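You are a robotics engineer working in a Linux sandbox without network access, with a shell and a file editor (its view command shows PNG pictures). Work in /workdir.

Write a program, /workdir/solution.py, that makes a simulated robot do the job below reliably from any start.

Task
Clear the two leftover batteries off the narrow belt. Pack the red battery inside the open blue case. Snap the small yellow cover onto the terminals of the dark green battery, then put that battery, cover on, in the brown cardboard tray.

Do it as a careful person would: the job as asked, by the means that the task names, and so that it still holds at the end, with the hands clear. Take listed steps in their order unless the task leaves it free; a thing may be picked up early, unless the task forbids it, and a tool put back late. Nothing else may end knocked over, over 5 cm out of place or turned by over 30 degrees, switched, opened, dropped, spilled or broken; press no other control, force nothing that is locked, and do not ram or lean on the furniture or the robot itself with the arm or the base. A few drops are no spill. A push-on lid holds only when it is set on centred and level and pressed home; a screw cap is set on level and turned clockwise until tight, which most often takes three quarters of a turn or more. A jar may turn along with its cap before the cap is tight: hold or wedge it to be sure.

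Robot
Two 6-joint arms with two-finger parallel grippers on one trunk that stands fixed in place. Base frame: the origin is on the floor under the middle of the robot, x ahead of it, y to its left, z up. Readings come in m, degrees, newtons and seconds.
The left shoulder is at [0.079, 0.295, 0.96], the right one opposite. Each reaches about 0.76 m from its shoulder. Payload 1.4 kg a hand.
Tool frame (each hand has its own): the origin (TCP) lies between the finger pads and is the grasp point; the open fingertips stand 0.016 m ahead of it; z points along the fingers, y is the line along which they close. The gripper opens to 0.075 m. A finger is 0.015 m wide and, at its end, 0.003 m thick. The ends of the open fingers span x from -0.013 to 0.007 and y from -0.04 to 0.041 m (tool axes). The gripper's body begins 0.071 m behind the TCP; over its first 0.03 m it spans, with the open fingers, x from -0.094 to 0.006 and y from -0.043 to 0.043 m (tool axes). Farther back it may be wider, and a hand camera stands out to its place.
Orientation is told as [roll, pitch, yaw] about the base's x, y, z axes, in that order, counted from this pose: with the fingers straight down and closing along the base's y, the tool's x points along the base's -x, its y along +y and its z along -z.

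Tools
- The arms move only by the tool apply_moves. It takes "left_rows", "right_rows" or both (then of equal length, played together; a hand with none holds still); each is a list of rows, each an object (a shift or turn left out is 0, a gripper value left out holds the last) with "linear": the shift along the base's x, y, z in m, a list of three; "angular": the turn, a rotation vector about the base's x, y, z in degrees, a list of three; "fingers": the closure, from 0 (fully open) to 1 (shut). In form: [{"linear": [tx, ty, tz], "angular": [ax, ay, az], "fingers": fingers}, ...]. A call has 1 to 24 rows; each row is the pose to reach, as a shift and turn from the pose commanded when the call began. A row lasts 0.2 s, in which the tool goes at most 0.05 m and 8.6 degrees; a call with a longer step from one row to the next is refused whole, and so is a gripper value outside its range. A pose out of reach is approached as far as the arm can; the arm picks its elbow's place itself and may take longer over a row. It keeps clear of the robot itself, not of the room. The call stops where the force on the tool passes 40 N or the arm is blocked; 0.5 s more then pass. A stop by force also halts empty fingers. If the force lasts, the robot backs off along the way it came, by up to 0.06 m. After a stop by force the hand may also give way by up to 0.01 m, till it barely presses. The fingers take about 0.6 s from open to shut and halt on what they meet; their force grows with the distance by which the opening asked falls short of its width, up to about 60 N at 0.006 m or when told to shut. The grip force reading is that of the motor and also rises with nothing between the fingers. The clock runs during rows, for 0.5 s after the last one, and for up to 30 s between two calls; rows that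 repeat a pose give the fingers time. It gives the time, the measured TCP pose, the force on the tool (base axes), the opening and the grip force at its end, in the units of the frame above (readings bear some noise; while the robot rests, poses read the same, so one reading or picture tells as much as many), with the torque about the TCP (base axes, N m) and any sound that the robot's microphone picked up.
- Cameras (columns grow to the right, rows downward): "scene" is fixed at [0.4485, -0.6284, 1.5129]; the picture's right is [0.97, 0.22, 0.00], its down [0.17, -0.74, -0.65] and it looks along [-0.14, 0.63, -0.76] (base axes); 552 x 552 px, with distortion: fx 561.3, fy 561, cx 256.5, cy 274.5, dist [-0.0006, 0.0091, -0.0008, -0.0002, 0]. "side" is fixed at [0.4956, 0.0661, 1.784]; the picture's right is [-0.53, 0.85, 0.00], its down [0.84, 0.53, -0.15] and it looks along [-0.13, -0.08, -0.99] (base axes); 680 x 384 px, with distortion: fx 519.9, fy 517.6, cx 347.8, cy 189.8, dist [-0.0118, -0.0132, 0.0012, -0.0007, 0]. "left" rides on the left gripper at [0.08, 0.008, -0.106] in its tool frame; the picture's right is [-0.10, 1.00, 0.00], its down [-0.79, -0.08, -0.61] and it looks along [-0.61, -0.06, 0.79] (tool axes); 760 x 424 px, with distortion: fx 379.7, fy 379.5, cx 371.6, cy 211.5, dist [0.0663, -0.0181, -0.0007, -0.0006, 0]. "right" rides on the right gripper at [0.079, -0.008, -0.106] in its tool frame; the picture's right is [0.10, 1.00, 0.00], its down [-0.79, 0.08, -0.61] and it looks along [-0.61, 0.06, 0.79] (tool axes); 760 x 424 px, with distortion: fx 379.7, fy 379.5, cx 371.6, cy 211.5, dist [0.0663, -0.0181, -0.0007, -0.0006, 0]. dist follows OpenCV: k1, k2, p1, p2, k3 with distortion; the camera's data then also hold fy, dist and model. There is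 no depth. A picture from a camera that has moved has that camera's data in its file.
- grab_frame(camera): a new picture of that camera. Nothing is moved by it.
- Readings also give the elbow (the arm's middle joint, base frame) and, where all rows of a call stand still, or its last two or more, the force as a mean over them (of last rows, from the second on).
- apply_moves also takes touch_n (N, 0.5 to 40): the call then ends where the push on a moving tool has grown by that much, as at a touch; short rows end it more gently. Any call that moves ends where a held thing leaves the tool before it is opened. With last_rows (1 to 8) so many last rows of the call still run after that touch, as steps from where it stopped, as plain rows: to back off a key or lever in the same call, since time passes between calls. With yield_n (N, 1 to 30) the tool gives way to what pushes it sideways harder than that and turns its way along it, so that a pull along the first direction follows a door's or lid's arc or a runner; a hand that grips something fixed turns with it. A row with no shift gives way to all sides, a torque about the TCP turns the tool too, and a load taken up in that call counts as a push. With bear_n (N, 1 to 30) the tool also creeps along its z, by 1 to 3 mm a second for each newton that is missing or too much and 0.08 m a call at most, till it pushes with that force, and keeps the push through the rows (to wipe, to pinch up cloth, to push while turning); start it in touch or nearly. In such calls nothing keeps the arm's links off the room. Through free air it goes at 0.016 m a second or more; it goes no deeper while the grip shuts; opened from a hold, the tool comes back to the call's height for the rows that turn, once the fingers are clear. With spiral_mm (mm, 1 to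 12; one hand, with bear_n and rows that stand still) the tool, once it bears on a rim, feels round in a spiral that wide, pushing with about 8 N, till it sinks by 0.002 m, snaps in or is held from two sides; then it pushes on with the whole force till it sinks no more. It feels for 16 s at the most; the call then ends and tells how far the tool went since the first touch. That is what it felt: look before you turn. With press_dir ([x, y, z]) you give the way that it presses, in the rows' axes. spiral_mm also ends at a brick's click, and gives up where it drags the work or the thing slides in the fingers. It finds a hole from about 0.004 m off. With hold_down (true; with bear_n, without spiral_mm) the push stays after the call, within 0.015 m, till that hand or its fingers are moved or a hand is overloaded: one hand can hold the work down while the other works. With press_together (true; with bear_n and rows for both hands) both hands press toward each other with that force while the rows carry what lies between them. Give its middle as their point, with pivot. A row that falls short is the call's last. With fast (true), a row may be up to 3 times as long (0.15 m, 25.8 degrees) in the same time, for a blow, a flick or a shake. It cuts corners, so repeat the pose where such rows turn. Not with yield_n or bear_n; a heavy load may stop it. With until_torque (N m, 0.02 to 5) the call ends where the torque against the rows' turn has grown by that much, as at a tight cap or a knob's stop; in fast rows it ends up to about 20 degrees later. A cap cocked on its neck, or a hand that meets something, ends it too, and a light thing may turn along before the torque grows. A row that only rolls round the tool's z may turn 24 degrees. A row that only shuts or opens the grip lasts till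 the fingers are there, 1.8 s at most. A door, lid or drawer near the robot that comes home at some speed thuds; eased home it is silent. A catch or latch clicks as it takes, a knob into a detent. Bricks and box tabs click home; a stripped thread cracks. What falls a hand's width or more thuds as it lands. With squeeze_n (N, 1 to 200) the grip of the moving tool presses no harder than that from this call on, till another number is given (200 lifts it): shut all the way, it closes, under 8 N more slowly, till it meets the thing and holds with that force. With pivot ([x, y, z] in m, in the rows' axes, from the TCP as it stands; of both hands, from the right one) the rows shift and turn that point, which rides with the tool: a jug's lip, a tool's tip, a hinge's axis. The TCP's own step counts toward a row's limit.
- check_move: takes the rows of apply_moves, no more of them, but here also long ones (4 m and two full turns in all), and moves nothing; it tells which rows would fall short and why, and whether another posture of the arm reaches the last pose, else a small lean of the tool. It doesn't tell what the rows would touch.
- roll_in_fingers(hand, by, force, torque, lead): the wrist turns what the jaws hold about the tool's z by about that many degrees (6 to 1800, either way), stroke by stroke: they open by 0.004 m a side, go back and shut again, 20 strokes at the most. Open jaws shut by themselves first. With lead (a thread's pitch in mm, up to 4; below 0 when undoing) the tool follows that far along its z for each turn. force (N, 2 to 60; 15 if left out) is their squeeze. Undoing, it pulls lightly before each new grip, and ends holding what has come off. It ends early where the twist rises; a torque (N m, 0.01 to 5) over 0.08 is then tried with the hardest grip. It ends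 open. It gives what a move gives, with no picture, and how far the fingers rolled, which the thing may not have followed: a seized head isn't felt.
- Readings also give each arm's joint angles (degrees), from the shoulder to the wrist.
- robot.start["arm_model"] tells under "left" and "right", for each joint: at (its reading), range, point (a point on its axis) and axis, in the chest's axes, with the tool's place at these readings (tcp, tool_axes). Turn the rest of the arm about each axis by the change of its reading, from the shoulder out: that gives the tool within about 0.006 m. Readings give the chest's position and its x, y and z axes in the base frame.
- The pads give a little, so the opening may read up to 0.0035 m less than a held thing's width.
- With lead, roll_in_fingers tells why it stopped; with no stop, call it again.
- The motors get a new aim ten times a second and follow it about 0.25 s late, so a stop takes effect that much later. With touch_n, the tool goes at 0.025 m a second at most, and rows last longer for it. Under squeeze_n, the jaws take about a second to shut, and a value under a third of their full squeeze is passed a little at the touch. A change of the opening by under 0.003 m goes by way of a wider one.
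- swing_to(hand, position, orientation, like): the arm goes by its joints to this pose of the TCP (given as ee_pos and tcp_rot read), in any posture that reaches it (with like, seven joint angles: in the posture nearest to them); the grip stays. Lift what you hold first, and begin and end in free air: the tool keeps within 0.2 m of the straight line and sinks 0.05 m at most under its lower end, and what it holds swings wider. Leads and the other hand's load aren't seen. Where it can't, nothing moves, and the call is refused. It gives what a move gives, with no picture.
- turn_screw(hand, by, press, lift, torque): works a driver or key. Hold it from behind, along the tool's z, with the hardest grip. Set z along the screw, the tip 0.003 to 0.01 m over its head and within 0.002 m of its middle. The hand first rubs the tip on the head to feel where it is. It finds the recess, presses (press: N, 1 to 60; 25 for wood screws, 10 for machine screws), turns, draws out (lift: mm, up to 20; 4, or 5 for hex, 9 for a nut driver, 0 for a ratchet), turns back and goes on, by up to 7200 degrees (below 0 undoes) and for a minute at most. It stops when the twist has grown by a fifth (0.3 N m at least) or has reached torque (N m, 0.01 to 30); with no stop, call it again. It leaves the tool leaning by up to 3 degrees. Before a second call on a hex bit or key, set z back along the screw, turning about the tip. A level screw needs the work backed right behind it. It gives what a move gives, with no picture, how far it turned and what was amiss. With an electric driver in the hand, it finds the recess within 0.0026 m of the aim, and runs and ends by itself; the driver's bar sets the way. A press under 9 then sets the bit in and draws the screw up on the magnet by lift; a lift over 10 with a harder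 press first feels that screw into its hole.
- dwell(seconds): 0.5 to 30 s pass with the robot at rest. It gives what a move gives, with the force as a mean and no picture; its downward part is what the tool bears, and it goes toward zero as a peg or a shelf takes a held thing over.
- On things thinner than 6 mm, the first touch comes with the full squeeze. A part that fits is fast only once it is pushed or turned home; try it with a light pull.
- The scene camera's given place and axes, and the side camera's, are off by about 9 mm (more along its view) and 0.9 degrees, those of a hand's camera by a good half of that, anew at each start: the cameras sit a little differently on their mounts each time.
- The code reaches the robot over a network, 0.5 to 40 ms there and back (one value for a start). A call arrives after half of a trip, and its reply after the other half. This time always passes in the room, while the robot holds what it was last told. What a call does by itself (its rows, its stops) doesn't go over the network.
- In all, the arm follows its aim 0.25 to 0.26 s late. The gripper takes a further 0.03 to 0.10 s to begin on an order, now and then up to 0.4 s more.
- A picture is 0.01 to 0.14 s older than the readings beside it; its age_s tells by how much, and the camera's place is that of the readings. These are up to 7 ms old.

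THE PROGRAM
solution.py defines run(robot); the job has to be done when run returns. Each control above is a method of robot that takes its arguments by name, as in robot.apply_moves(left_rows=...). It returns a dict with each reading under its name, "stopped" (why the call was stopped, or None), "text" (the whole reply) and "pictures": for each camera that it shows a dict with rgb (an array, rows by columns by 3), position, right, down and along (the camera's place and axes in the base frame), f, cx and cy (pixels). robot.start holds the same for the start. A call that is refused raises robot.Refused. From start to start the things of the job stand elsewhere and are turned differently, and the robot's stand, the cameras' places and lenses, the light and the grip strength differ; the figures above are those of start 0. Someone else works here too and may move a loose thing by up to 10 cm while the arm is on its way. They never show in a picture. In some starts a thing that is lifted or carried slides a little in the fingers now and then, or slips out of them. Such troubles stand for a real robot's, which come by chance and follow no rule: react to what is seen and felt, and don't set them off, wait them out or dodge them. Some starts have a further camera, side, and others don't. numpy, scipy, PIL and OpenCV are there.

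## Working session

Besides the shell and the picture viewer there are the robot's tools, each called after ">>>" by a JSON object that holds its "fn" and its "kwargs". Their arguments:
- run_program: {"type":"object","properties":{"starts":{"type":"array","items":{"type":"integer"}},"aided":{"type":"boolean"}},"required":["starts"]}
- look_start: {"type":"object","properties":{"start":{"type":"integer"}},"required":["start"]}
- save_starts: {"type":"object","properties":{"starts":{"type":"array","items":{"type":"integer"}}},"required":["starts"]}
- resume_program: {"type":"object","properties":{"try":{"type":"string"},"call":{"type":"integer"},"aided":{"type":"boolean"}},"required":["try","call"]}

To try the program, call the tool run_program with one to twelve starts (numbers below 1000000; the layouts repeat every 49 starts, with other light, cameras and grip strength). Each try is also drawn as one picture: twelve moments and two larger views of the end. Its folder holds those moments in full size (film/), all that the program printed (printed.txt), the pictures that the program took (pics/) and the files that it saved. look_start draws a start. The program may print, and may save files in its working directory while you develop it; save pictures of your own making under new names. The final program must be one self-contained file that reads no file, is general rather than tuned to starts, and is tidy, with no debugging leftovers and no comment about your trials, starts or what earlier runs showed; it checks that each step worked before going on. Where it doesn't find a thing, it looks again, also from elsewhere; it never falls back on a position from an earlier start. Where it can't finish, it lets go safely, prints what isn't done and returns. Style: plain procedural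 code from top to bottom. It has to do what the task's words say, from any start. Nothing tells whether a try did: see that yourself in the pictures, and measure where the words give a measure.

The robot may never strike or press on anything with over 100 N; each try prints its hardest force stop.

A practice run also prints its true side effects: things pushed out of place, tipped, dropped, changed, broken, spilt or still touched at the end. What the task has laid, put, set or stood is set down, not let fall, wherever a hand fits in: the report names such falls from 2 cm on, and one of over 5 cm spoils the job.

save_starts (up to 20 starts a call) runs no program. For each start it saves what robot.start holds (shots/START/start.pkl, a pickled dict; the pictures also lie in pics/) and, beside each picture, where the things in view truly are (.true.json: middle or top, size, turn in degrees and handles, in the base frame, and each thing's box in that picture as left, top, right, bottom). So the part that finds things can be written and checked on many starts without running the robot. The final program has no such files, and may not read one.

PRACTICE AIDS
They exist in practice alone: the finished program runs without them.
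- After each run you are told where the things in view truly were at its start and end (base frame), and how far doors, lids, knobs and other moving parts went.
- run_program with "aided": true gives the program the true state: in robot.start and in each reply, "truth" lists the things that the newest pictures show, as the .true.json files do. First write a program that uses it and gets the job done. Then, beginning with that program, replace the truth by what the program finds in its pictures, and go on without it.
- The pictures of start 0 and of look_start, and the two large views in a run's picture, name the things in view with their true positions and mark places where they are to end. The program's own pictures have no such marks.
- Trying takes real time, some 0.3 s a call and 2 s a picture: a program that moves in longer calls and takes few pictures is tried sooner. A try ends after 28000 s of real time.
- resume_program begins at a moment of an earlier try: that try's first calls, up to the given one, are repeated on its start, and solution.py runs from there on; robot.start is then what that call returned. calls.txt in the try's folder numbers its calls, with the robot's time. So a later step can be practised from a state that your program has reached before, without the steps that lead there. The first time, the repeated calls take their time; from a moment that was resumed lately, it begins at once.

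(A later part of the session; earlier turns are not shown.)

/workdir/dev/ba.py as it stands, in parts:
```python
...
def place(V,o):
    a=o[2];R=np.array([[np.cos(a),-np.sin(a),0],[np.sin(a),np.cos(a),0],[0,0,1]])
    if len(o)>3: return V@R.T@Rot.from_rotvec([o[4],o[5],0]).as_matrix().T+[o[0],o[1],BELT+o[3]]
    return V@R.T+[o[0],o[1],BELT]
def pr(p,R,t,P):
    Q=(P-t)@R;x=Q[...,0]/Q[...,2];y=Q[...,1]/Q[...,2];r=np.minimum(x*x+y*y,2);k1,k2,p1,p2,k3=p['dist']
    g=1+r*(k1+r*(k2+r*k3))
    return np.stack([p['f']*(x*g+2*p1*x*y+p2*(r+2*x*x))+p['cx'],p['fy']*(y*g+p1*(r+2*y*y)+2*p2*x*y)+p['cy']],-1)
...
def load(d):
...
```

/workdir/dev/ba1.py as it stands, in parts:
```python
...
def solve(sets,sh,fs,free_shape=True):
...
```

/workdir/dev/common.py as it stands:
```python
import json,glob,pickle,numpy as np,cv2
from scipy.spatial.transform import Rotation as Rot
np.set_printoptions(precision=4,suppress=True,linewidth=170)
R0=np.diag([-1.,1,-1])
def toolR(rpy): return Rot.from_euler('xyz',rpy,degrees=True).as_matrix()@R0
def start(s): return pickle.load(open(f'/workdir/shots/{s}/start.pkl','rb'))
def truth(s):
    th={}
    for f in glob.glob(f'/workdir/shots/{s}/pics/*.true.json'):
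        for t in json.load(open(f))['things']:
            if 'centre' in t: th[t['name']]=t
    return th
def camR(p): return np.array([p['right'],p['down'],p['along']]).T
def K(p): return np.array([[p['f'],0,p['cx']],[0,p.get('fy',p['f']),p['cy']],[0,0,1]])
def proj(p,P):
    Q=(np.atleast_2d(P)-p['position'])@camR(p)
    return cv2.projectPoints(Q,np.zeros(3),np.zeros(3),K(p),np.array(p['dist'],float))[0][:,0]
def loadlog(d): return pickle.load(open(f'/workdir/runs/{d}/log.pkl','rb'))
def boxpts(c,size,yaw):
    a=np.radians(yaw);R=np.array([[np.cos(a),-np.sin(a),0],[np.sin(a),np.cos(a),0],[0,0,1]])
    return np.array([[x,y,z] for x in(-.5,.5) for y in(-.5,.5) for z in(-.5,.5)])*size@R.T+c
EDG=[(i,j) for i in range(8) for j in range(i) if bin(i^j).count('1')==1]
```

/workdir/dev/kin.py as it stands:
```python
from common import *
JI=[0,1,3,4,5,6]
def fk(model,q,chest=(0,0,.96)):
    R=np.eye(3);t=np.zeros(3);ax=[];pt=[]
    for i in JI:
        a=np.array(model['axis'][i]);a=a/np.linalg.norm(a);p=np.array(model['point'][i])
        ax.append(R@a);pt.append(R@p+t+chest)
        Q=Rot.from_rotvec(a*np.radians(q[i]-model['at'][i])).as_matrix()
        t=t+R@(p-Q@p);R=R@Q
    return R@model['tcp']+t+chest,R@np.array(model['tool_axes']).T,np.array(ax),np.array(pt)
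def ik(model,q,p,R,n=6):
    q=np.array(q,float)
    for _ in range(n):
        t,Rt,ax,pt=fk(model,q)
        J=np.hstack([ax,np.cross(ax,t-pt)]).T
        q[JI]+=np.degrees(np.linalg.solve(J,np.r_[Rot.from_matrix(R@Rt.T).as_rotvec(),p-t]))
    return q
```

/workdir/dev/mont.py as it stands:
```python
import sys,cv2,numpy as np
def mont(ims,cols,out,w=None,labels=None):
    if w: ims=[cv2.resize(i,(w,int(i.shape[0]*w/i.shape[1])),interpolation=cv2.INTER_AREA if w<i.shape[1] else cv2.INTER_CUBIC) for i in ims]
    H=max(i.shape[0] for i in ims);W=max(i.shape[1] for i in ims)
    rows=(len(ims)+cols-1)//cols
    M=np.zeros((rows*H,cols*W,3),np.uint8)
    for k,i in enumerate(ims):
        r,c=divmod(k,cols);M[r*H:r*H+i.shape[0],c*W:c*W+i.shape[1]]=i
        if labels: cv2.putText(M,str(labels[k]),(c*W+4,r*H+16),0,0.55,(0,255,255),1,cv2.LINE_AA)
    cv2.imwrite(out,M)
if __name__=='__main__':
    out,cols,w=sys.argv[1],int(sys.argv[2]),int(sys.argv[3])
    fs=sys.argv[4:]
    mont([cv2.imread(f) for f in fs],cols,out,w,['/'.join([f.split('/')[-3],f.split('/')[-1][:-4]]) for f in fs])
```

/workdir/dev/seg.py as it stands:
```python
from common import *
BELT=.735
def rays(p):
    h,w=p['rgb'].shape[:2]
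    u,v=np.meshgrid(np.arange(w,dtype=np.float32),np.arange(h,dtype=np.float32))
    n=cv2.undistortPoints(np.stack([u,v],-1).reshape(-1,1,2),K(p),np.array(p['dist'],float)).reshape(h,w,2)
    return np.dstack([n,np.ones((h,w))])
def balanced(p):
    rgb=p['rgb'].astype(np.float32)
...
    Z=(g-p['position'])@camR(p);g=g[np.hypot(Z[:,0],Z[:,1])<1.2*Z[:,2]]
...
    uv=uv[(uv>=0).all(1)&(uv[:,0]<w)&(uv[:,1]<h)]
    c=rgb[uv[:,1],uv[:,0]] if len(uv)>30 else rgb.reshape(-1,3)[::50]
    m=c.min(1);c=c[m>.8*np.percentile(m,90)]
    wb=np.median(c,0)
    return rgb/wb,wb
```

View /workdir/dev/m.png

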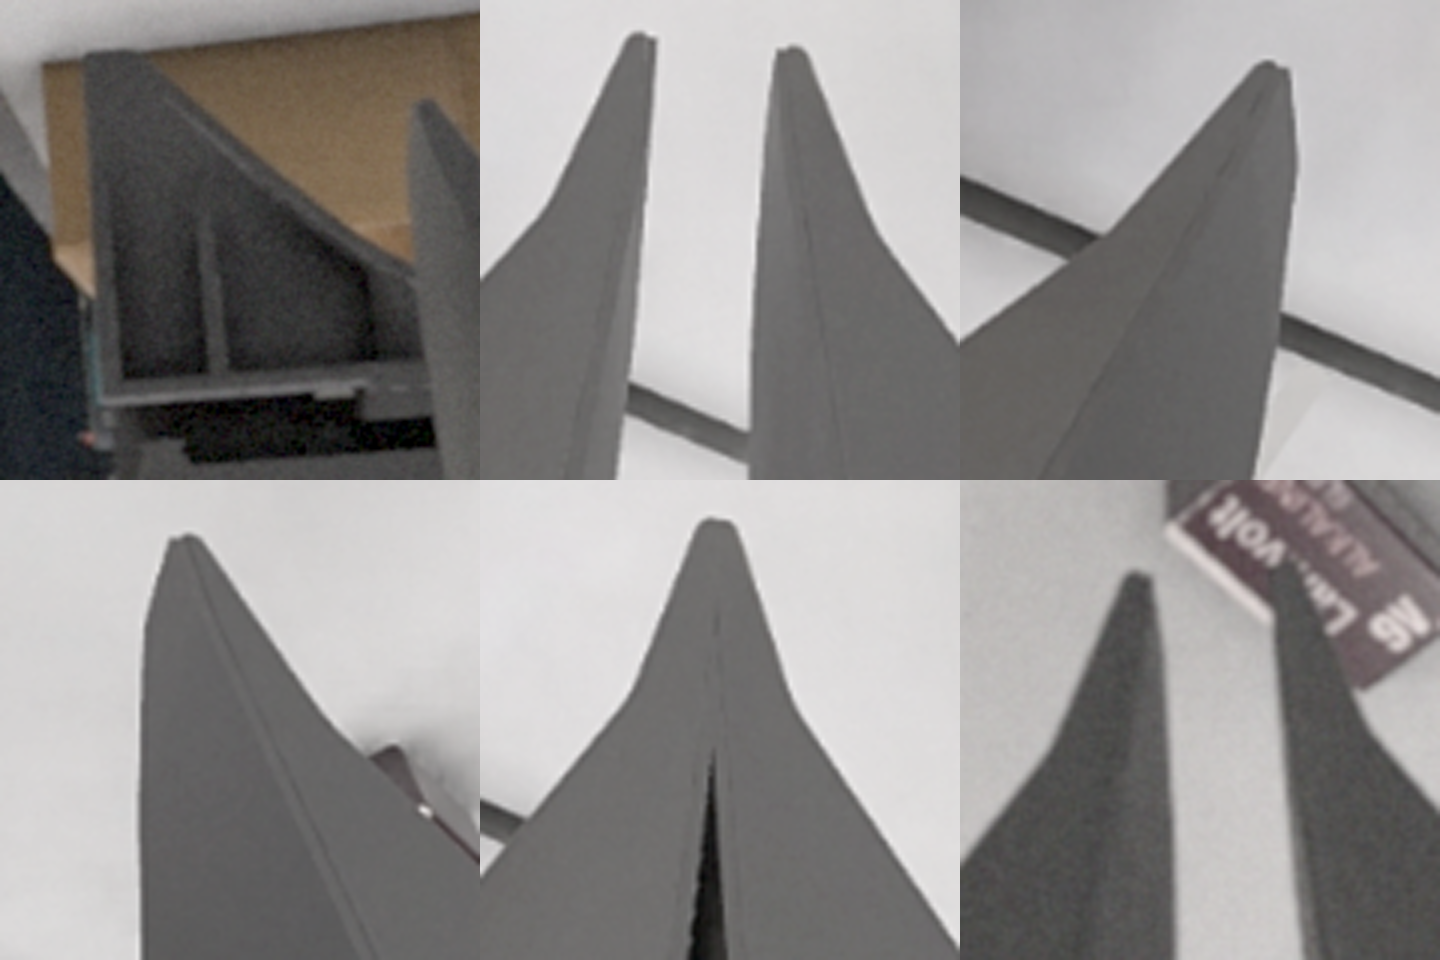

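```bash
cd /workdir/dev && python3 - <<'E'
from kin import *
st=start(0);L=loadlog('006_start0')
X=[];Y=[]
for x in L:
    if x[0]!='move' or not x[1]: continue
    h=x[1][0];M=st['arm_model'][h]
    r=x[2];q=np.array(r[h+'_joint angles']);qc=ik(M,q,x[1][1],x[1][2]);t,R,ax,pt=fk(M,q)
    J=np.hstack([ax,np.cross(ax,t-pt)])
    if h=='right': X.append(np.radians(qc-q)[JI]);Y.append(J@np.r_[r[h+'_torque'],r[h+'_ft_force']])
X=np.array(X);Y=np.array(Y)
for j in range(6): print(j,np.polyfit(X[:,j],Y[:,j],1),np.corrcoef(X[:,j],Y[:,j])[0,1],Y[:,j].min(),Y[:,j].max())
E
cat > fing.py <<'E'
from ba import *
from scipy.ndimage import gaussian_filter1d
from scipy.optimize import least_squares
# outline in mm: x, y beyond half the opening, z
F0=np.array([[6.5,22,-55],[6.5,6,-10],[6.5,2,16],[6.5,-.5,16],[-6.5,-.5,16],[-22,1.5,-12],[-50,3,-40]],float)
def pts(F,op):
    out=[]
    for s in(-1,1):
        V=F*1e-3*[1,s,1]+[0,s*op/2,0]
        for i,n in enumerate((16,12,2,5,12,12)):
            for u in (np.linspace(.15,.85,n) if n>2 else (.45,.55)): out.append([V[i]+(V[i+1]-V[i])*u,(V[i+1]-V[i])*s])
    return np.array(out)
def cam(v,x): return Rot.from_rotvec(x[:3]).as_matrix()@v['Rm'],v['tm']+x[3:]
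def meas(v,x,F,w):
    R,t=cam(v,x);A=pts(F,v['op']);p=v['p'];uv=pr(p,R,t,A[:,0]);d=pr(p,R,t,A[:,0]+A[:,1]*1e-3)-uv;d/=np.linalg.norm(d,axis=1)[:,None];N=np.stack([-d[:,1],d[:,0]],1)
    ts=np.arange(-w-3,w+3.01,.5);G=uv[:,None]+N[:,None]*ts[None,:,None]
    s=map_coordinates(v['g'],[G[...,1],G[...,0]],order=1,mode='nearest');g=gaussian_filter1d(s,1.6,axis=1,order=1)*2
    sc=g*(np.roll(s,5,1)<.5)*(np.roll(s,-5,1)>.6);sc[:,:6]=0;sc[:,-6:]=0
    k=np.clip(sc.argmax(1),1,len(ts)-2);r=np.arange(len(k));ok=sc[r,k]>.06
    a,b,c=g[r,k-1],g[r,k],g[r,k+1];dt=ts[k]+np.clip(.25*(a-c)/np.minimum(a-2*b+c,-1e-9),-.5,.5)
    return uv+N*dt[:,None],N*ok[:,None]
def res(v,x,F): return ((pr(v['p'],*cam(v,x),pts(F,v['op'])[:,0])-v['m'][0])*v['m'][1]).sum(1)
groups=[]
def mk(p,r,h):
    R=toolR(r[h+'_tcp_rot']);f,wb=balanced(p)
    return dict(p={k:x for k,x in p.items() if k!='rgb'},g=f.max(2).astype(np.float32),Rm=R.T@camR(p),tm=R.T@(p['position']-r[h+'_ee_pos']),op=r[h+'_opening'],h=h)
for s in range(40):
    st=start(s)
    for h in('left','right'):
        g=[mk(st['pictures'][h],st,h)]
        for d in {0:['006_start0'],22:['005_start22'],1:['004_start1'],12:['004_start12'],17:['004_start17']}.get(s,[]):
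            g+=[dict(mk(x[2],x[3],h),Rm=g[0]['Rm'],tm=g[0]['tm']) for x in loadlog(d) if x[0]=='pic' and x[1]==h and x[3][h+'_opening']>.005][:9]
        groups.append(g)
F=F0.copy();X=np.zeros((len(groups),6));sg=np.array([.006]*3+[.0035]*3)
for it,(w,fs) in enumerate(((25,10),(15,5),(8,3),(6,2),(4,1),(3,.7),(3,.5),(3,.5),(3,.5))):
    for g,x in zip(groups,X):
        for v in g: v['m']=meas(v,x,F,w)
    for _ in range(2):
        n=X.size+F.size;H=np.zeros((n,n));b=np.zeros(n);al=[]
        for gi,(g,x) in enumerate(zip(groups,X)):
            ii=np.r_[gi*6+np.arange(6),X.size+np.arange(F.size)]
            for v in g:
                r=res(v,x,F);J=np.array([(res(v,x+e*1e-6,F)-r)/1e-6 for e in np.eye(6)]+[(res(v,x,F+e.reshape(-1,3)*.01)-r)/.01 for e in np.eye(F.size)]).T
                wt=1/(1+(r/fs)**2)/fs**2;H[np.ix_(ii,ii)]+=J.T@(J*wt[:,None]);b[ii]+=J.T@(wt*r);al.append(np.where(r!=0,r,np.nan))
            H[ii[:6],ii[:6]]+=1/sg**2;b[ii[:6]]+=x/sg**2
        ii=X.size+np.arange(F.size);s=np.full(F.shape,4.);s[:4,0]=.3;s[2:5,2]=1;H[ii,ii]+=1/s.ravel()**2;b[ii]+=((F-F0)/s**2).ravel()
        d=-np.linalg.solve(H,b);X+=d[:X.size].reshape(-1,6);F+=d[X.size:].reshape(-1,3)
    print(np.nanmedian(np.abs(al)),np.isfinite(al).mean())
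print(F.round(2));sc=np.array([57.3]*3+[1e3]*3);print((X*sc).mean(0),(X*sc).std(0));print(np.nanmedian(al,0).round(1))
for s in(0,1,12,17):print(s,(X[2*s:2*s+2]*sc).round(1))
E
OMP_NUM_THREADS=1 python3 fing.py
```

```text
0 [-42.1258   0.0187] -0.33771600895678155 -0.635493338754347 0.6394402174319932
1 [-8.9881  0.1379] -0.09310976829618242 -1.559050569806972 1.643925256090403
2 [-73.5721   0.4968] -0.4413689749319039 -1.984279475586023 2.874602746024589
3 [21.8752  0.532 ] 0.12067051603705659 -1.2540849606659026 2.2086752625786956
4 [26.3406 -0.0088] 0.19595793681677337 -0.25504103927387767 0.20278197408946338
5 [-5.1126  0.0028] -0.46505554083547535 -0.08375123987681915 0.11380572541445996
0.7534101273778857 0.7872237717228062
0.204737907949366 0.8054065651147823
0.13089348023421568 0.7975756275477366
0.0935017267816143 0.7953228920832439
0.07353811180968342 0.7923192447972538
0.06929858237785413 0.7849173996996353
0.06457037187398613 0.7885110491310877
0.06512775202895987 0.7877601373095903
0.0635321460281893 0.7897446899806908
[[  6.88  24.71 -53.47]
 [  6.62   7.51 -11.61]
 [  6.55   2.65  16.26]
 [  5.82   0.01  15.37]
 [ -4.36   0.03  15.38]
 [-17.1    0.05   1.27]
 [-52.64   2.49 -37.72]]
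[-0.0382  0.0113 -0.0637  0.169   0.1975  0.0035] [0.2597 0.2923 0.2567 4.3496 3.0241 4.1426]
[ 0.1 -0.  -0.  -0.  -0.  -0.  -0.  -0.  -0.  -0.  -0.  -0.  -0.   0.  -0.   0.   0.   0.   0.   0.   0.   0.   0.   0.   0.   0.   0.   0.  -0.   0.1  0.  -0.  -0.
  0.  -0.   0.   0.  -0.   0.  -0.   0.   0.  -0.   0.   0.   0.   0.   0.  -0.  -0.   0.   0.  -0.   0.   0.   0.   0.   0.   0.   0.  -0.  -0.  -0.  -0.  -0.   0.
 -0.  -0.  -0.   0.   0.   0.  -0.  -0.   0.  -0.  -0.  -0.   0.  -0.  -0.  -0.  -0.  -0.  -0.  -0.  -0.  -0.   0.  -0.   0.  -0.  -0.   0.   0.  -0.   0.  -0.   0.
  0.   0.   0.   0.   0.  -0.  -0.   0.   0.   0.  -0.   0.   0.  -0.  -0.  -0.  -0.  -0.  -0. ]
0 [[ 0.  -0.6 -0.5  0.9  0.8 -4.3]
 [-0.2  0.2 -0.2  2.8  2.3 -1. ]]
1 [[ 0.4 -0.3  0.1  0.4 -0.3  3.3]
 [-0.  -0.6 -0.4 -3.5 -3.4  4.6]]
12 [[-0.4 -0.2  0.3 -6.4 -0.2  7.6]
 [ 0.4 -0.   0.1 -2.1  1.9  2.7]]
17 [[-0.3  0.   0.3  1.9  2.  -0. ]
 [-0.4 -0.2  0.1  9.2 -3.  -4.3]]
```

```bash
cd /workdir/dev && python3 - <<'E'
from ba import *
from mont import mont
ds,sets,SH=pickle.load(open('ba1.pkl','rb'))
for d,(vs,objs) in zip(ds,sets):
    for h in('left','right'):
        w=np.array([v['wb'] for v in vs if v['h']==h]);m=w.mean(1);c=w/m[:,None]
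        print(d,h,np.percentile(m,[0,10,50,90,100]).round(),np.percentile(c[:,0]-c[:,2],[0,10,50,90,100]).round(3),np.percentile(c[:,1],[0,10,50,90,100]).round(3))
# face textures of green battery
T={}
for d,(vs,objs) in zip(ds,sets):
    P=[x[2] for x in loadlog(d) if x[0]=='pic']
    for v,p in zip(vs,P):
      for nm in('green','red'):
        if nm not in v['m'] or len(v['m'][nm][0])<25: continue
        f=p['rgb']/v['wb']
        a=np.arange(-15,15,.2)*1e-3;z=np.arange(50,-2,-.2)*1e-3;A,Z=np.meshgrid(a,z);o=np.ones_like(A)
        faces={'y+':(np.stack([-A,o*.0082,Z],-1),[0,1,0]),'y-':(np.stack([A,-o*.0082,Z],-1),[0,-1,0]),'x+':(np.stack([o*.0127,A,Z],-1),[1,0,0]),'x-':(np.stack([-o*.0127,-A,Z],-1),[-1,0,0]),'top':(np.stack([A,Z-.024,o*.045],-1),[0,0,1]),'top2':(np.stack([A,Z-.024,o*.048],-1),[0,0,1])} if nm=='green' else {'r':(np.stack([A,Z-.024,o*.0165],-1),[0,0,1])}
        for k,(G,n) in faces.items():
            W=place(G.reshape(-1,3),objs[nm]);N=place(np.array([n,[0,0,0]],float),objs[nm]);N=N[0]-N[1];dv=v['t']-W.mean(0);dist=np.linalg.norm(dv);cs=N@dv/dist
            if cs<.3: continue
            uv=pr(p,v['R'],v['t'],W).reshape(*A.shape,2).astype(np.float32)
            if uv.min()<0 or uv[...,0].max()>760: continue
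            T.setdefault(k,[]).append((cs/dist**2,cv2.remap(f.astype(np.float32),uv[...,0],uv[...,1],cv2.INTER_CUBIC)))
mont([np.clip(np.median([x[1] for x in sorted(T[k],key=lambda x:-x[0])[:7]],0)[:,:,::-1]*200,0,255).astype(np.uint8) for k in sorted(T)],7,'m.png',labels=sorted(T))
E
```

```text
004_start0 left [151. 156. 165. 178. 185.] [0.019 0.023 0.025 0.03  0.033] [0.992 0.993 0.996 0.996 0.998]
004_start0 right [169. 188. 199. 210. 215.] [-0.083  0.004  0.005  0.015  0.016] [0.992 0.992 0.995 0.995 1.008]
004_start1 left [125. 131. 135. 145. 149.] [0.135 0.136 0.142 0.147 0.154] [0.995 0.995 0.999 1.002 1.003]
004_start1 right [134. 135. 143. 150. 159.] [0.013 0.033 0.041 0.046 0.051] [1.002 1.002 1.005 1.007 1.01 ]
004_start12 left [137. 146. 154. 164. 172.] [0.039 0.044 0.048 0.052 0.054] [1.002 1.004 1.007 1.009 1.011]
004_start12 right [155. 159. 166. 178. 188.] [-0.096 -0.09  -0.087 -0.063 -0.008] [1.012 1.014 1.017 1.019 1.031]
004_start17 left [170. 180. 188. 204. 212.] [0.106 0.111 0.118 0.122 0.123] [1.    1.002 1.004 1.006 1.007]
004_start17 right [109. 133. 188. 203. 207.] [-0.013  0.012  0.099  0.103  0.105] [1.003 1.003 1.005 1.016 1.027]
```

View /workdir/dev/m.png

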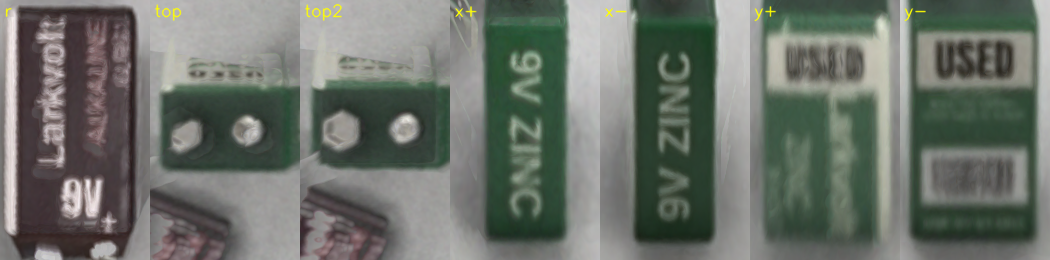

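```bash
cd /workdir; ls; ls dev runs; wc -l dev/*.py solution.py
```

```text
dev
pics
runs
shots
solution.py
start0
summ.py
dev:
ba.py
ba1.pkl
ba1.py
common.py
err.py
err2.py
fing.py
h0.py
kin.py
m.png
m2.png
mont.py
seg.py

runs:
003_start0
004_start0
004_start1
004_start12
004_start17
005_start0
005_start22
006_start0
   95 dev/ba.py
   92 dev/ba1.py
   22 dev/common.py
   22 dev/err.py
   28 dev/err2.py
   50 dev/fing.py
   32 dev/h0.py
   17 dev/kin.py
   14 dev/mont.py
   17 dev/seg.py
   53 solution.py
  442 total
```

```bash
cd /workdir; cat dev/common.py dev/h0.py dev/kin.py dev/seg.py dev/mont.py
```

```text
import json,glob,pickle,numpy as np,cv2
from scipy.spatial.transform import Rotation as Rot
np.set_printoptions(precision=4,suppress=True,linewidth=170)
R0=np.diag([-1.,1,-1])
def toolR(rpy): return Rot.from_euler('xyz',rpy,degrees=True).as_matrix()@R0
def start(s): return pickle.load(open(f'/workdir/shots/{s}/start.pkl','rb'))
def truth(s):
    th={}
    for f in glob.glob(f'/workdir/shots/{s}/pics/*.true.json'):
        for t in json.load(open(f))['things']:
            if 'centre' in t: th[t['name']]=t
    return th
def camR(p): return np.array([p['right'],p['down'],p['along']]).T
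def K(p): return np.array([[p['f'],0,p['cx']],[0,p.get('fy',p['f']),p['cy']],[0,0,1]])
def proj(p,P):
    Q=(np.atleast_2d(P)-p['position'])@camR(p)
    return cv2.projectPoints(Q,np.zeros(3),np.zeros(3),K(p),np.array(p['dist'],float))[0][:,0]
def loadlog(d): return pickle.load(open(f'/workdir/runs/{d}/log.pkl','rb'))
def boxpts(c,size,yaw):
    a=np.radians(yaw);R=np.array([[np.cos(a),-np.sin(a),0],[np.sin(a),np.cos(a),0],[0,0,1]])
    return np.array([[x,y,z] for x in(-.5,.5) for y in(-.5,.5) for z in(-.5,.5)])*size@R.T+c
EDG=[(i,j) for i in range(8) for j in range(i) if bin(i^j).count('1')==1]
import pickle, time
import numpy as np
from scipy.spatial.transform import Rotation as Rot
R0=np.diag([-1.,1,-1])
def toolR(rpy): return Rot.from_euler('xyz',rpy,degrees=True).as_matrix()@R0
LOG=[];S={}
def keep(r,tag=None):
    S['r']=r
    LOG.append(('move',tag,{k:v for k,v in r.items() if k not in('pictures','truth')}))
def init(robot):
    S['robot']=robot;keep(robot.start)
    for h in('left','right'): S['cmd'+h]=(np.array(robot.start[h+'_ee_pos']),toolR(robot.start[h+'_tcp_rot']))
def go(h,p,rpy,f=None,step=0.03,hold=0,quiet=False,**kw):
    p0,Rc=S['cmd'+h]
    R=toolR(rpy) if np.size(rpy)==3 else rpy
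    d=np.array(p)-p0
    w=Rot.from_matrix(R@Rc.T).as_rotvec(degrees=True)
    n=int(min(24-hold,max(1,np.ceil(np.linalg.norm(d)/step),np.ceil(np.linalg.norm(w)/8))))
    rows=[dict(linear=list(d*(i+1)/n),angular=list(w*(i+1)/n)) for i in range(n)]
    rows+=[dict(rows[-1]) for _ in range(hold)]
    if f is not None:
        for x in rows: x['fingers']=f
    r=S['robot'].apply_moves(**{h+'_rows':rows},**kw)
    S['cmd'+h]=(np.array(p,float),R)
    keep(r,(h,np.array(p,float),R))
    if not quiet: print(h,np.round(p,4),np.round(rpy,1) if np.size(rpy)==3 else '','->',r[h+'_ee_pos'],r[h+'_tcp_rot'],r[h+'_ft_force'],r[h+'_opening'],r['stopped'],r.get('sound'))
    return r
def pic(c):
    r=S['robot'].grab_frame(camera=c)
    LOG.append(('pic',c,dict(r['pictures'][c]),{k:v for k,v in S['r'].items() if k not in('pictures','truth')},r.get('truth')))
    return r
def done(): pickle.dump(LOG,open('log.pkl','wb'))
from common import *
JI=[0,1,3,4,5,6]
def fk(model,q,chest=(0,0,.96)):
    R=np.eye(3);t=np.zeros(3);ax=[];pt=[]
    for i in JI:
        a=np.array(model['axis'][i]);a=a/np.linalg.norm(a);p=np.array(model['point'][i])
        ax.append(R@a);pt.append(R@p+t+chest)
        Q=Rot.from_rotvec(a*np.radians(q[i]-model['at'][i])).as_matrix()
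        t=t+R@(p-Q@p);R=R@Q
    return R@model['tcp']+t+chest,R@np.array(model['tool_axes']).T,np.array(ax),np.array(pt)
def ik(model,q,p,R,n=6):
    q=np.array(q,float)
    for _ in range(n):
        t,Rt,ax,pt=fk(model,q)
        J=np.hstack([ax,np.cross(ax,t-pt)]).T
        q[JI]+=np.degrees(np.linalg.solve(J,np.r_[Rot.from_matrix(R@Rt.T).as_rotvec(),p-t]))
    return q
from common import *
BELT=.735
def rays(p):
    h,w=p['rgb'].shape[:2]
    u,v=np.meshgrid(np.arange(w,dtype=np.float32),np.arange(h,dtype=np.float32))
    n=cv2.undistortPoints(np.stack([u,v],-1).reshape(-1,1,2),K(p),np.array(p['dist'],float)).reshape(h,w,2)
    return np.dstack([n,np.ones((h,w))])
def balanced(p):
    rgb=p['rgb'].astype(np.float32)
    g=np.array([[x,y,BELT] for x in np.linspace(.38,.8,43) for y in np.linspace(-.45,.4,61)])
    Z=(g-p['position'])@camR(p);g=g[np.hypot(Z[:,0],Z[:,1])<1.2*Z[:,2]]
    uv=(proj(p,g) if len(g) else np.zeros((0,2))).round().astype(int);h,w=rgb.shape[:2]
    uv=uv[(uv>=0).all(1)&(uv[:,0]<w)&(uv[:,1]<h)]
    c=rgb[uv[:,1],uv[:,0]] if len(uv)>30 else rgb.reshape(-1,3)[::50]
    m=c.min(1);c=c[m>.8*np.percentile(m,90)]
    wb=np.median(c,0)
    return rgb/wb,wb
import sys,cv2,numpy as np
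def mont(ims,cols,out,w=None,labels=None):
    if w: ims=[cv2.resize(i,(w,int(i.shape[0]*w/i.shape[1])),interpolation=cv2.INTER_AREA if w<i.shape[1] else cv2.INTER_CUBIC) for i in ims]
    H=max(i.shape[0] for i in ims);W=max(i.shape[1] for i in ims)
    rows=(len(ims)+cols-1)//cols
    M=np.zeros((rows*H,cols*W,3),np.uint8)
    for k,i in enumerate(ims):
        r,c=divmod(k,cols);M[r*H:r*H+i.shape[0],c*W:c*W+i.shape[1]]=i
        if labels: cv2.putText(M,str(labels[k]),(c*W+4,r*H+16),0,0.55,(0,255,255),1,cv2.LINE_AA)
    cv2.imwrite(out,M)
if __name__=='__main__':
    out,cols,w=sys.argv[1],int(sys.argv[2]),int(sys.argv[3])
    fs=sys.argv[4:]
    mont([cv2.imread(f) for f in fs],cols,out,w,['/'.join([f.split('/')[-3],f.split('/')[-1][:-4]]) for f in fs])
```

```bash
cd /workdir; cat dev/ba.py dev/fing.py dev/err2.py
```

```text
from seg import *
from scipy.ndimage import map_coordinates
NAMES={'terminal cover':'cover','used battery':'green','block battery':'red','battery case':'case','shipping tray':'tray'}
def prism(L,W,z0,z1,r=0,x0=0,n=4,bev=0):
    out=[]
    lv=[(z0,0),(z1,0)] if not bev else [(z0,bev),(z0+.3*bev,.3*bev),(z0+bev,0),(z1-bev,0),(z1-.3*bev,.3*bev),(z1,bev)]
    for z,b in lv:
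        for k,(sx,sy) in enumerate([(1,1),(-1,1),(-1,-1),(1,-1)]):
            for a in (np.linspace(0,np.pi/2,n) if r else [0])+np.array(k*np.pi/2):
                out.append([x0+sx*(L/2-r-b)+r*np.cos(a),sy*(W/2-r-b)+r*np.sin(a),z])
    return np.array(out)*1e-3
SK=1.6
SH=dict(cover=[26,13.7,5,15,2.6,12,0],green=[25.5,16.5,45,1.5,0],red=[25.5,-24,21,16.5,0],case=[128,66,26,4,0],tray=[200,160,70,0],line=[8,0])
def parts(n,s):
    if n=='cover': return [prism(s[0],s[1],SK,s[2]),prism(s[3],s[4],s[2],s[5])]
    if n=='green': return [prism(s[0],s[1],SK,s[2],s[3]),prism(23,10,45,49,4)]
    if n=='red':
        V=prism(s[0],s[3],s[1],s[2],1.5)[:,[0,2,1]]*[1,-1,1]+[0,0,s[3]/2e3];V[:,2]=np.maximum(V[:,2],SK/1e3)
        return [V[:,[1,0,2]]*[1,-1,1]@np.array([[0,1,0],[-1,0,0],[0,0,1]]),prism(23,10,20,25,4)[:,[0,2,1]]*[1,-1,1]+[0,0,s[3]/2e3]]
    if n=='case': return [prism(s[0],s[1],SK,s[2],s[3])]
    if n=='tray': return [prism(s[0],s[1],SK,s[2])]
    if n=='line': return [np.array([[-s[0]/2e3,-.5,0],[-s[0]/2e3,.35,0],[s[0]/2e3,.35,0],[s[0]/2e3,-.5,0]])+[0,0,SK/1e3]]
def place(V,o):
    a=o[2];R=np.array([[np.cos(a),-np.sin(a),0],[np.sin(a),np.cos(a),0],[0,0,1]])
    if len(o)>3: return V@R.T@Rot.from_rotvec([o[4],o[5],0]).as_matrix().T+[o[0],o[1],BELT+o[3]]
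    return V@R.T+[o[0],o[1],BELT]
def pr(p,R,t,P):
    Q=(P-t)@R;x=Q[...,0]/Q[...,2];y=Q[...,1]/Q[...,2];r=np.minimum(x*x+y*y,2);k1,k2,p1,p2,k3=p['dist']
    g=1+r*(k1+r*(k2+r*k3))
    return np.stack([p['f']*(x*g+2*p1*x*y+p2*(r+2*x*x))+p['cx'],p['fy']*(y*g+p1*(r+2*y*y)+2*p2*x*y)+p['cy']],-1)
SIG=dict(cover=[.5,.5,-1],green=[-1,.3,0],red=[0,-1,0],case=[-1,0,1],tray=[1,0,-1],line=[-.33,-.34,-.33])
def classes(f):
    hsv=cv2.cvtColor(cv2.GaussianBlur(f.astype(np.float32),(0,0),1.),cv2.COLOR_RGB2HSV);H,Sa,V=np.moveaxis(hsv,-1,0)
    return dict(cover=(abs(H-48)<8)&(Sa>.5)&(V>.25),green=(abs(H-138)<30)&(Sa>.15)&(Sa*V>.04),case=(abs(H-217)<12)&(Sa>.4),tray=(abs(H-29)<9)&(Sa>.35),
        red=(V<.55),line=(V<.5)&(Sa<.3),belt=(Sa<.16)&(V>.5))
def measure(v,n,o,w,sh=SH):
    p=v['p'];R,t=v['R'],v['t']
    ps=parts(n,sh[n]);W=[place(x,o) for x in ps];out=[]
    off=np.cumsum([0]+[len(x) for x in ps])
    # hull in a pinhole looking straight down
    flat=[((x-t)[:,:2]/(t[2]-x[:,2:])*1000).astype(np.float32) for x in W]
    hulls=[cv2.convexHull(x,returnPoints=False)[:,0] for x in flat]
    I=[];J=[];U=[]
    for k in range(len(ps) if n=='cover' else 1):
        h=hulls[k]
        for i,j in zip(h,np.roll(h,-1)):
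            a,b=W[k][i],W[k][j];ua,ub=[(x-t)/np.linalg.norm(x-t) for x in(a,b)];L=np.arccos(np.clip(ua@ub,-1,1))*p['f']
            if L<8: continue
            for u in np.linspace(3/L,1-3/L,int(L/(3 if n in('cover','green','red') else 10))+1):
                P=a+(b-a)*u;q=(P-t)[:2]/(t[2]-P[2])*1000
                if any(cv2.pointPolygonTest(flat[m][hulls[m]],(float(q[0]),float(q[1])),True)>-5 for m in range(len(ps)) if m!=k): continue
                I.append(i+off[k]);J.append(j+off[k]);U.append(u)
    if not I: return None
    I,J,U=map(np.array,(I,J,U));A=np.vstack(W);P=A[I]+(A[J]-A[I])*U[:,None]
    Q=(P-t)@R;ok=np.hypot(Q[:,0],Q[:,1])<1.2*Q[:,2]
    uv=pr(p,R,t,P);d=pr(p,R,t,P+(A[J]-A[I])*1e-3)-uv;d/=np.linalg.norm(d,axis=1)[:,None]
    N=np.stack([-d[:,1],d[:,0]],1)
    Hh,Ww=v['f'].shape[:2]
    ok&=(uv>4).all(1)&(uv<[Ww-5,Hh-5]).all(1)
    I,J,U,uv,N=[x[ok] for x in(I,J,U,uv,N)]
    if not len(I): return None
    ts=np.arange(-w-3,w+3.01,.5);G=uv[:,None]+N[:,None]*ts[None,:,None]
    sig=v['f']@np.array(SIG[n],np.float32);T=np.stack([N[:,1],-N[:,0]],1)[:,None]
    s=sum(map_coordinates(sig,[(G+k*T)[...,1],(G+k*T)[...,0]],order=1,mode='nearest') for k in(-1,0,1))/3
    ins=map_coordinates(v['c'][n],[G[...,1],G[...,0]],order=0);outs=map_coordinates(v['c']['belt'],[G[...,1],G[...,0]],order=0)
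    from scipy.ndimage import gaussian_filter1d
    g=-gaussian_filter1d(s,1.6,axis=1,order=1)*2
    sc=g*np.roll(ins,4,1)*np.roll(outs,-6,1)*(g>=np.roll(g,1,1))*(g>=np.roll(g,-1,1));sc[:,:6]=0;sc[:,-6:]=0
    k=sc.argmax(1);r=np.arange(len(k));ok=sc[r,k]>.03
    k=np.clip(k,1,len(ts)-2)
    a,b,c=g[r,k-1],g[r,k],g[r,k+1];dt=ts[k]+.25*(a-c)/np.minimum(a-2*b+c,-1e-9)
    if ok.sum()<4: return None
    return I[ok],J[ok],U[ok],(uv+N*dt[:,None])[ok],N[ok]
def resid(p,R,t,A,m,bias):
    I,J,U,uv,N=m;P=A[I]+(A[J]-A[I])*U[:,None]
    return ((pr(p,R,t,P)-uv)*N).sum(1)+bias
def load(d):
    vs=[]
    for x in loadlog(d):
        if x[0]!='pic' or x[1] not in('left','right'): continue
        p=x[2];f,wb=balanced(p)
        vs.append(dict(p=p,h=x[1],r=x[3],wb=wb,R=camR(p),t=p['position'].copy(),truth={NAMES[t['name']]:t for t in x[4] if 'centre' in t and t['name'] in NAMES}))
    for h in('left','right'):
        hv=[v for v in vs if v['h']==h]
        if not hv: continue
        w=np.median([v['wb']/v['wb'].mean() for v in hv],0)
        for v in hv: v['f']=(v['p']['rgb']/(w*v['wb'].mean())).astype(np.float16);v['c']=classes(v['f'])
    return vs
def draw(v,objs,sh=SH,z=1):
    im=cv2.resize(v['p']['rgb'][:,:,::-1],None,fx=z,fy=z,interpolation=cv2.INTER_CUBIC)
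    for n,m in v['m'].items():
        A=place(np.vstack(parts(n,sh[n])),objs[n]);I,J,U,uv,N=m
        for a,b in zip(pr(v['p'],v['R'],v['t'],A[I]+(A[J]-A[I])*U[:,None]),uv):
            cv2.circle(im,tuple((((a+.5)*z-.5)*16).astype(int)),16,(0,0,255),-1,cv2.LINE_AA,4);cv2.circle(im,tuple((((b+.5)*z-.5)*16).astype(int)),16,(0,255,0),-1,cv2.LINE_AA,4)
    return im
from ba import *
from scipy.ndimage import gaussian_filter1d
from scipy.optimize import least_squares
# outline in mm: x, y beyond half the opening, z
F0=np.array([[6.5,22,-55],[6.5,6,-10],[6.5,2,16],[6.5,-.5,16],[-6.5,-.5,16],[-22,1.5,-12],[-50,3,-40]],float)
def pts(F,op):
    out=[]
    for s in(-1,1):
        V=F*1e-3*[1,s,1]+[0,s*op/2,0]
        for i,n in enumerate((16,12,2,5,12,12)):
            for u in (np.linspace(.15,.85,n) if n>2 else (.45,.55)): out.append([V[i]+(V[i+1]-V[i])*u,(V[i+1]-V[i])*s])
    return np.array(out)
def cam(v,x): return Rot.from_rotvec(x[:3]).as_matrix()@v['Rm'],v['tm']+x[3:]
def meas(v,x,F,w):
    R,t=cam(v,x);A=pts(F,v['op']);p=v['p'];uv=pr(p,R,t,A[:,0]);d=pr(p,R,t,A[:,0]+A[:,1]*1e-3)-uv;d/=np.linalg.norm(d,axis=1)[:,None];N=np.stack([-d[:,1],d[:,0]],1)
    ts=np.arange(-w-3,w+3.01,.5);G=uv[:,None]+N[:,None]*ts[None,:,None]
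    s=map_coordinates(v['g'],[G[...,1],G[...,0]],order=1,mode='nearest');g=gaussian_filter1d(s,1.6,axis=1,order=1)*2
    sc=g*(np.roll(s,5,1)<.5)*(np.roll(s,-5,1)>.6);sc[:,:6]=0;sc[:,-6:]=0
    k=np.clip(sc.argmax(1),1,len(ts)-2);r=np.arange(len(k));ok=sc[r,k]>.06
    a,b,c=g[r,k-1],g[r,k],g[r,k+1];dt=ts[k]+np.clip(.25*(a-c)/np.minimum(a-2*b+c,-1e-9),-.5,.5)
    return uv+N*dt[:,None],N*ok[:,None]
def res(v,x,F): return ((pr(v['p'],*cam(v,x),pts(F,v['op'])[:,0])-v['m'][0])*v['m'][1]).sum(1)
groups=[]
def mk(p,r,h):
    R=toolR(r[h+'_tcp_rot']);f,wb=balanced(p)
    return dict(p={k:x for k,x in p.items() if k!='rgb'},g=f.max(2).astype(np.float32),Rm=R.T@camR(p),tm=R.T@(p['position']-r[h+'_ee_pos']),op=r[h+'_opening'],h=h)
for s in range(40):
    st=start(s)
    for h in('left','right'):
        g=[mk(st['pictures'][h],st,h)]
        for d in {0:['006_start0'],22:['005_start22'],1:['004_start1'],12:['004_start12'],17:['004_start17']}.get(s,[]):
            g+=[dict(mk(x[2],x[3],h),Rm=g[0]['Rm'],tm=g[0]['tm']) for x in loadlog(d) if x[0]=='pic' and x[1]==h and x[3][h+'_opening']>.005][:9]
        groups.append(g)
F=F0.copy();X=np.zeros((len(groups),6));sg=np.array([.006]*3+[.0035]*3)
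for it,(w,fs) in enumerate(((25,10),(15,5),(8,3),(6,2),(4,1),(3,.7),(3,.5),(3,.5),(3,.5))):
    for g,x in zip(groups,X):
        for v in g: v['m']=meas(v,x,F,w)
    for _ in range(2):
        n=X.size+F.size;H=np.zeros((n,n));b=np.zeros(n);al=[]
        for gi,(g,x) in enumerate(zip(groups,X)):
            ii=np.r_[gi*6+np.arange(6),X.size+np.arange(F.size)]
            for v in g:
                r=res(v,x,F);J=np.array([(res(v,x+e*1e-6,F)-r)/1e-6 for e in np.eye(6)]+[(res(v,x,F+e.reshape(-1,3)*.01)-r)/.01 for e in np.eye(F.size)]).T
                wt=1/(1+(r/fs)**2)/fs**2;H[np.ix_(ii,ii)]+=J.T@(J*wt[:,None]);b[ii]+=J.T@(wt*r);al.append(np.where(r!=0,r,np.nan))
            H[ii[:6],ii[:6]]+=1/sg**2;b[ii[:6]]+=x/sg**2
        ii=X.size+np.arange(F.size);s=np.full(F.shape,4.);s[:4,0]=.3;s[2:5,2]=1;H[ii,ii]+=1/s.ravel()**2;b[ii]+=((F-F0)/s**2).ravel()
        d=-np.linalg.solve(H,b);X+=d[:X.size].reshape(-1,6);F+=d[X.size:].reshape(-1,3)
    print(np.nanmedian(np.abs(al)),np.isfinite(al).mean())
print(F.round(2));sc=np.array([57.3]*3+[1e3]*3);print((X*sc).mean(0),(X*sc).std(0));print(np.nanmedian(al,0).round(1))
for s in(0,1,12,17):print(s,(X[2*s:2*s+2]*sc).round(1))
from kin import *
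ds,sets,SH=pickle.load(open('ba1.pkl','rb'))
for d,(vs,objs) in zip(ds,sets):
    st=start(int(d.split('start')[1]));L=loadlog(d);mv=[x for x in L if x[0]=='move']
    for h in('right','left'):
        hv=[v for v in vs if v['h']==h and sum(len(m[0]) for m in v['m'].values())>70 and 'cover' in v['m'] and 'green' in v['m']]
        E=[];Js=[];Ws=[];M=st['arm_model'][h]
        for v in hv:
            r=v['r'];p=v['p'];q=np.array(r[h+'_joint angles']);tcp,Rt,ax,pt=fk(M,q)
            k=[i for i,x in enumerate(mv) if x[2]['time']==r['time']][0]
            dq=(q-mv[k-1][2][h+'_joint angles'])[JI]
            lag=(ik(M,q,mv[k][1][1],mv[k][1][2])-q)[JI]
            if d==ds[1] and h=='right': print(dq.round(0),lag.round(2))
            w=Rot.from_matrix(v['R']@camR(p).T).as_rotvec();dt=v['t']-p['position']
            c=p['position'];E.append(np.r_[w,dt])
            Jq=np.hstack([ax,np.cross(ax,c-pt)]).T
            Jm=np.kron(np.eye(2),Rt)
            com=[(pt[1]+pt[2])/2,(pt[2]+pt[3])/2,pt[4],(pt[5]*2+tcp)/3];ms=[1.5,1,.7,.7];first=[1,2,3,5]
            tau=np.array([sum(m*ax[j]@np.cross(cm-pt[j],[0,0,-9.8]) for cm,m,f in zip(com,ms,first) if f>=j) for j in range(6)])
            Js.append(dict(q=Jq,m=Jm,b=Jq*np.clip(dq,-1,1),g=(Jq*tau)[:,1:5],l=Jq*np.radians(q-hv[0]['r'][h+'_joint angles'])[JI]));C=np.linalg.inv(v['H'])+np.diag([3e-4]*3+[1e-4]*3)**2;Ws.append(np.linalg.cholesky(np.linalg.inv(C)).T)
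        PR=dict(q=[.05]*6,m=[.007]*3+[.004]*3,b=[.005]*6,g=[.01]*4,l=[.02]*6)
        for keys in('qm','qmb','qmbg','qmbgl'):
            A=np.vstack([W@np.hstack([J[k] for k in keys]) for W,J in zip(Ws,Js)]);b=np.concatenate([W@e for W,e in zip(Ws,E)])
            pri=np.diag(1/np.concatenate([PR[k] for k in keys]));wt=np.ones(len(hv))
            for it in range(30):
                ww=np.repeat(wt,6);x=np.linalg.lstsq(np.vstack([A*ww[:,None],pri]),np.r_[b*ww,np.zeros(len(pri))])[0]
                rr=np.linalg.norm((A@x-b).reshape(-1,6),axis=1);wt=1/np.sqrt(1+(rr/3)**2)
            print(d,h,keys,len(hv),np.percentile(rr,[25,50,75]).round(1),np.degrees(x[12:]).round(2))
```

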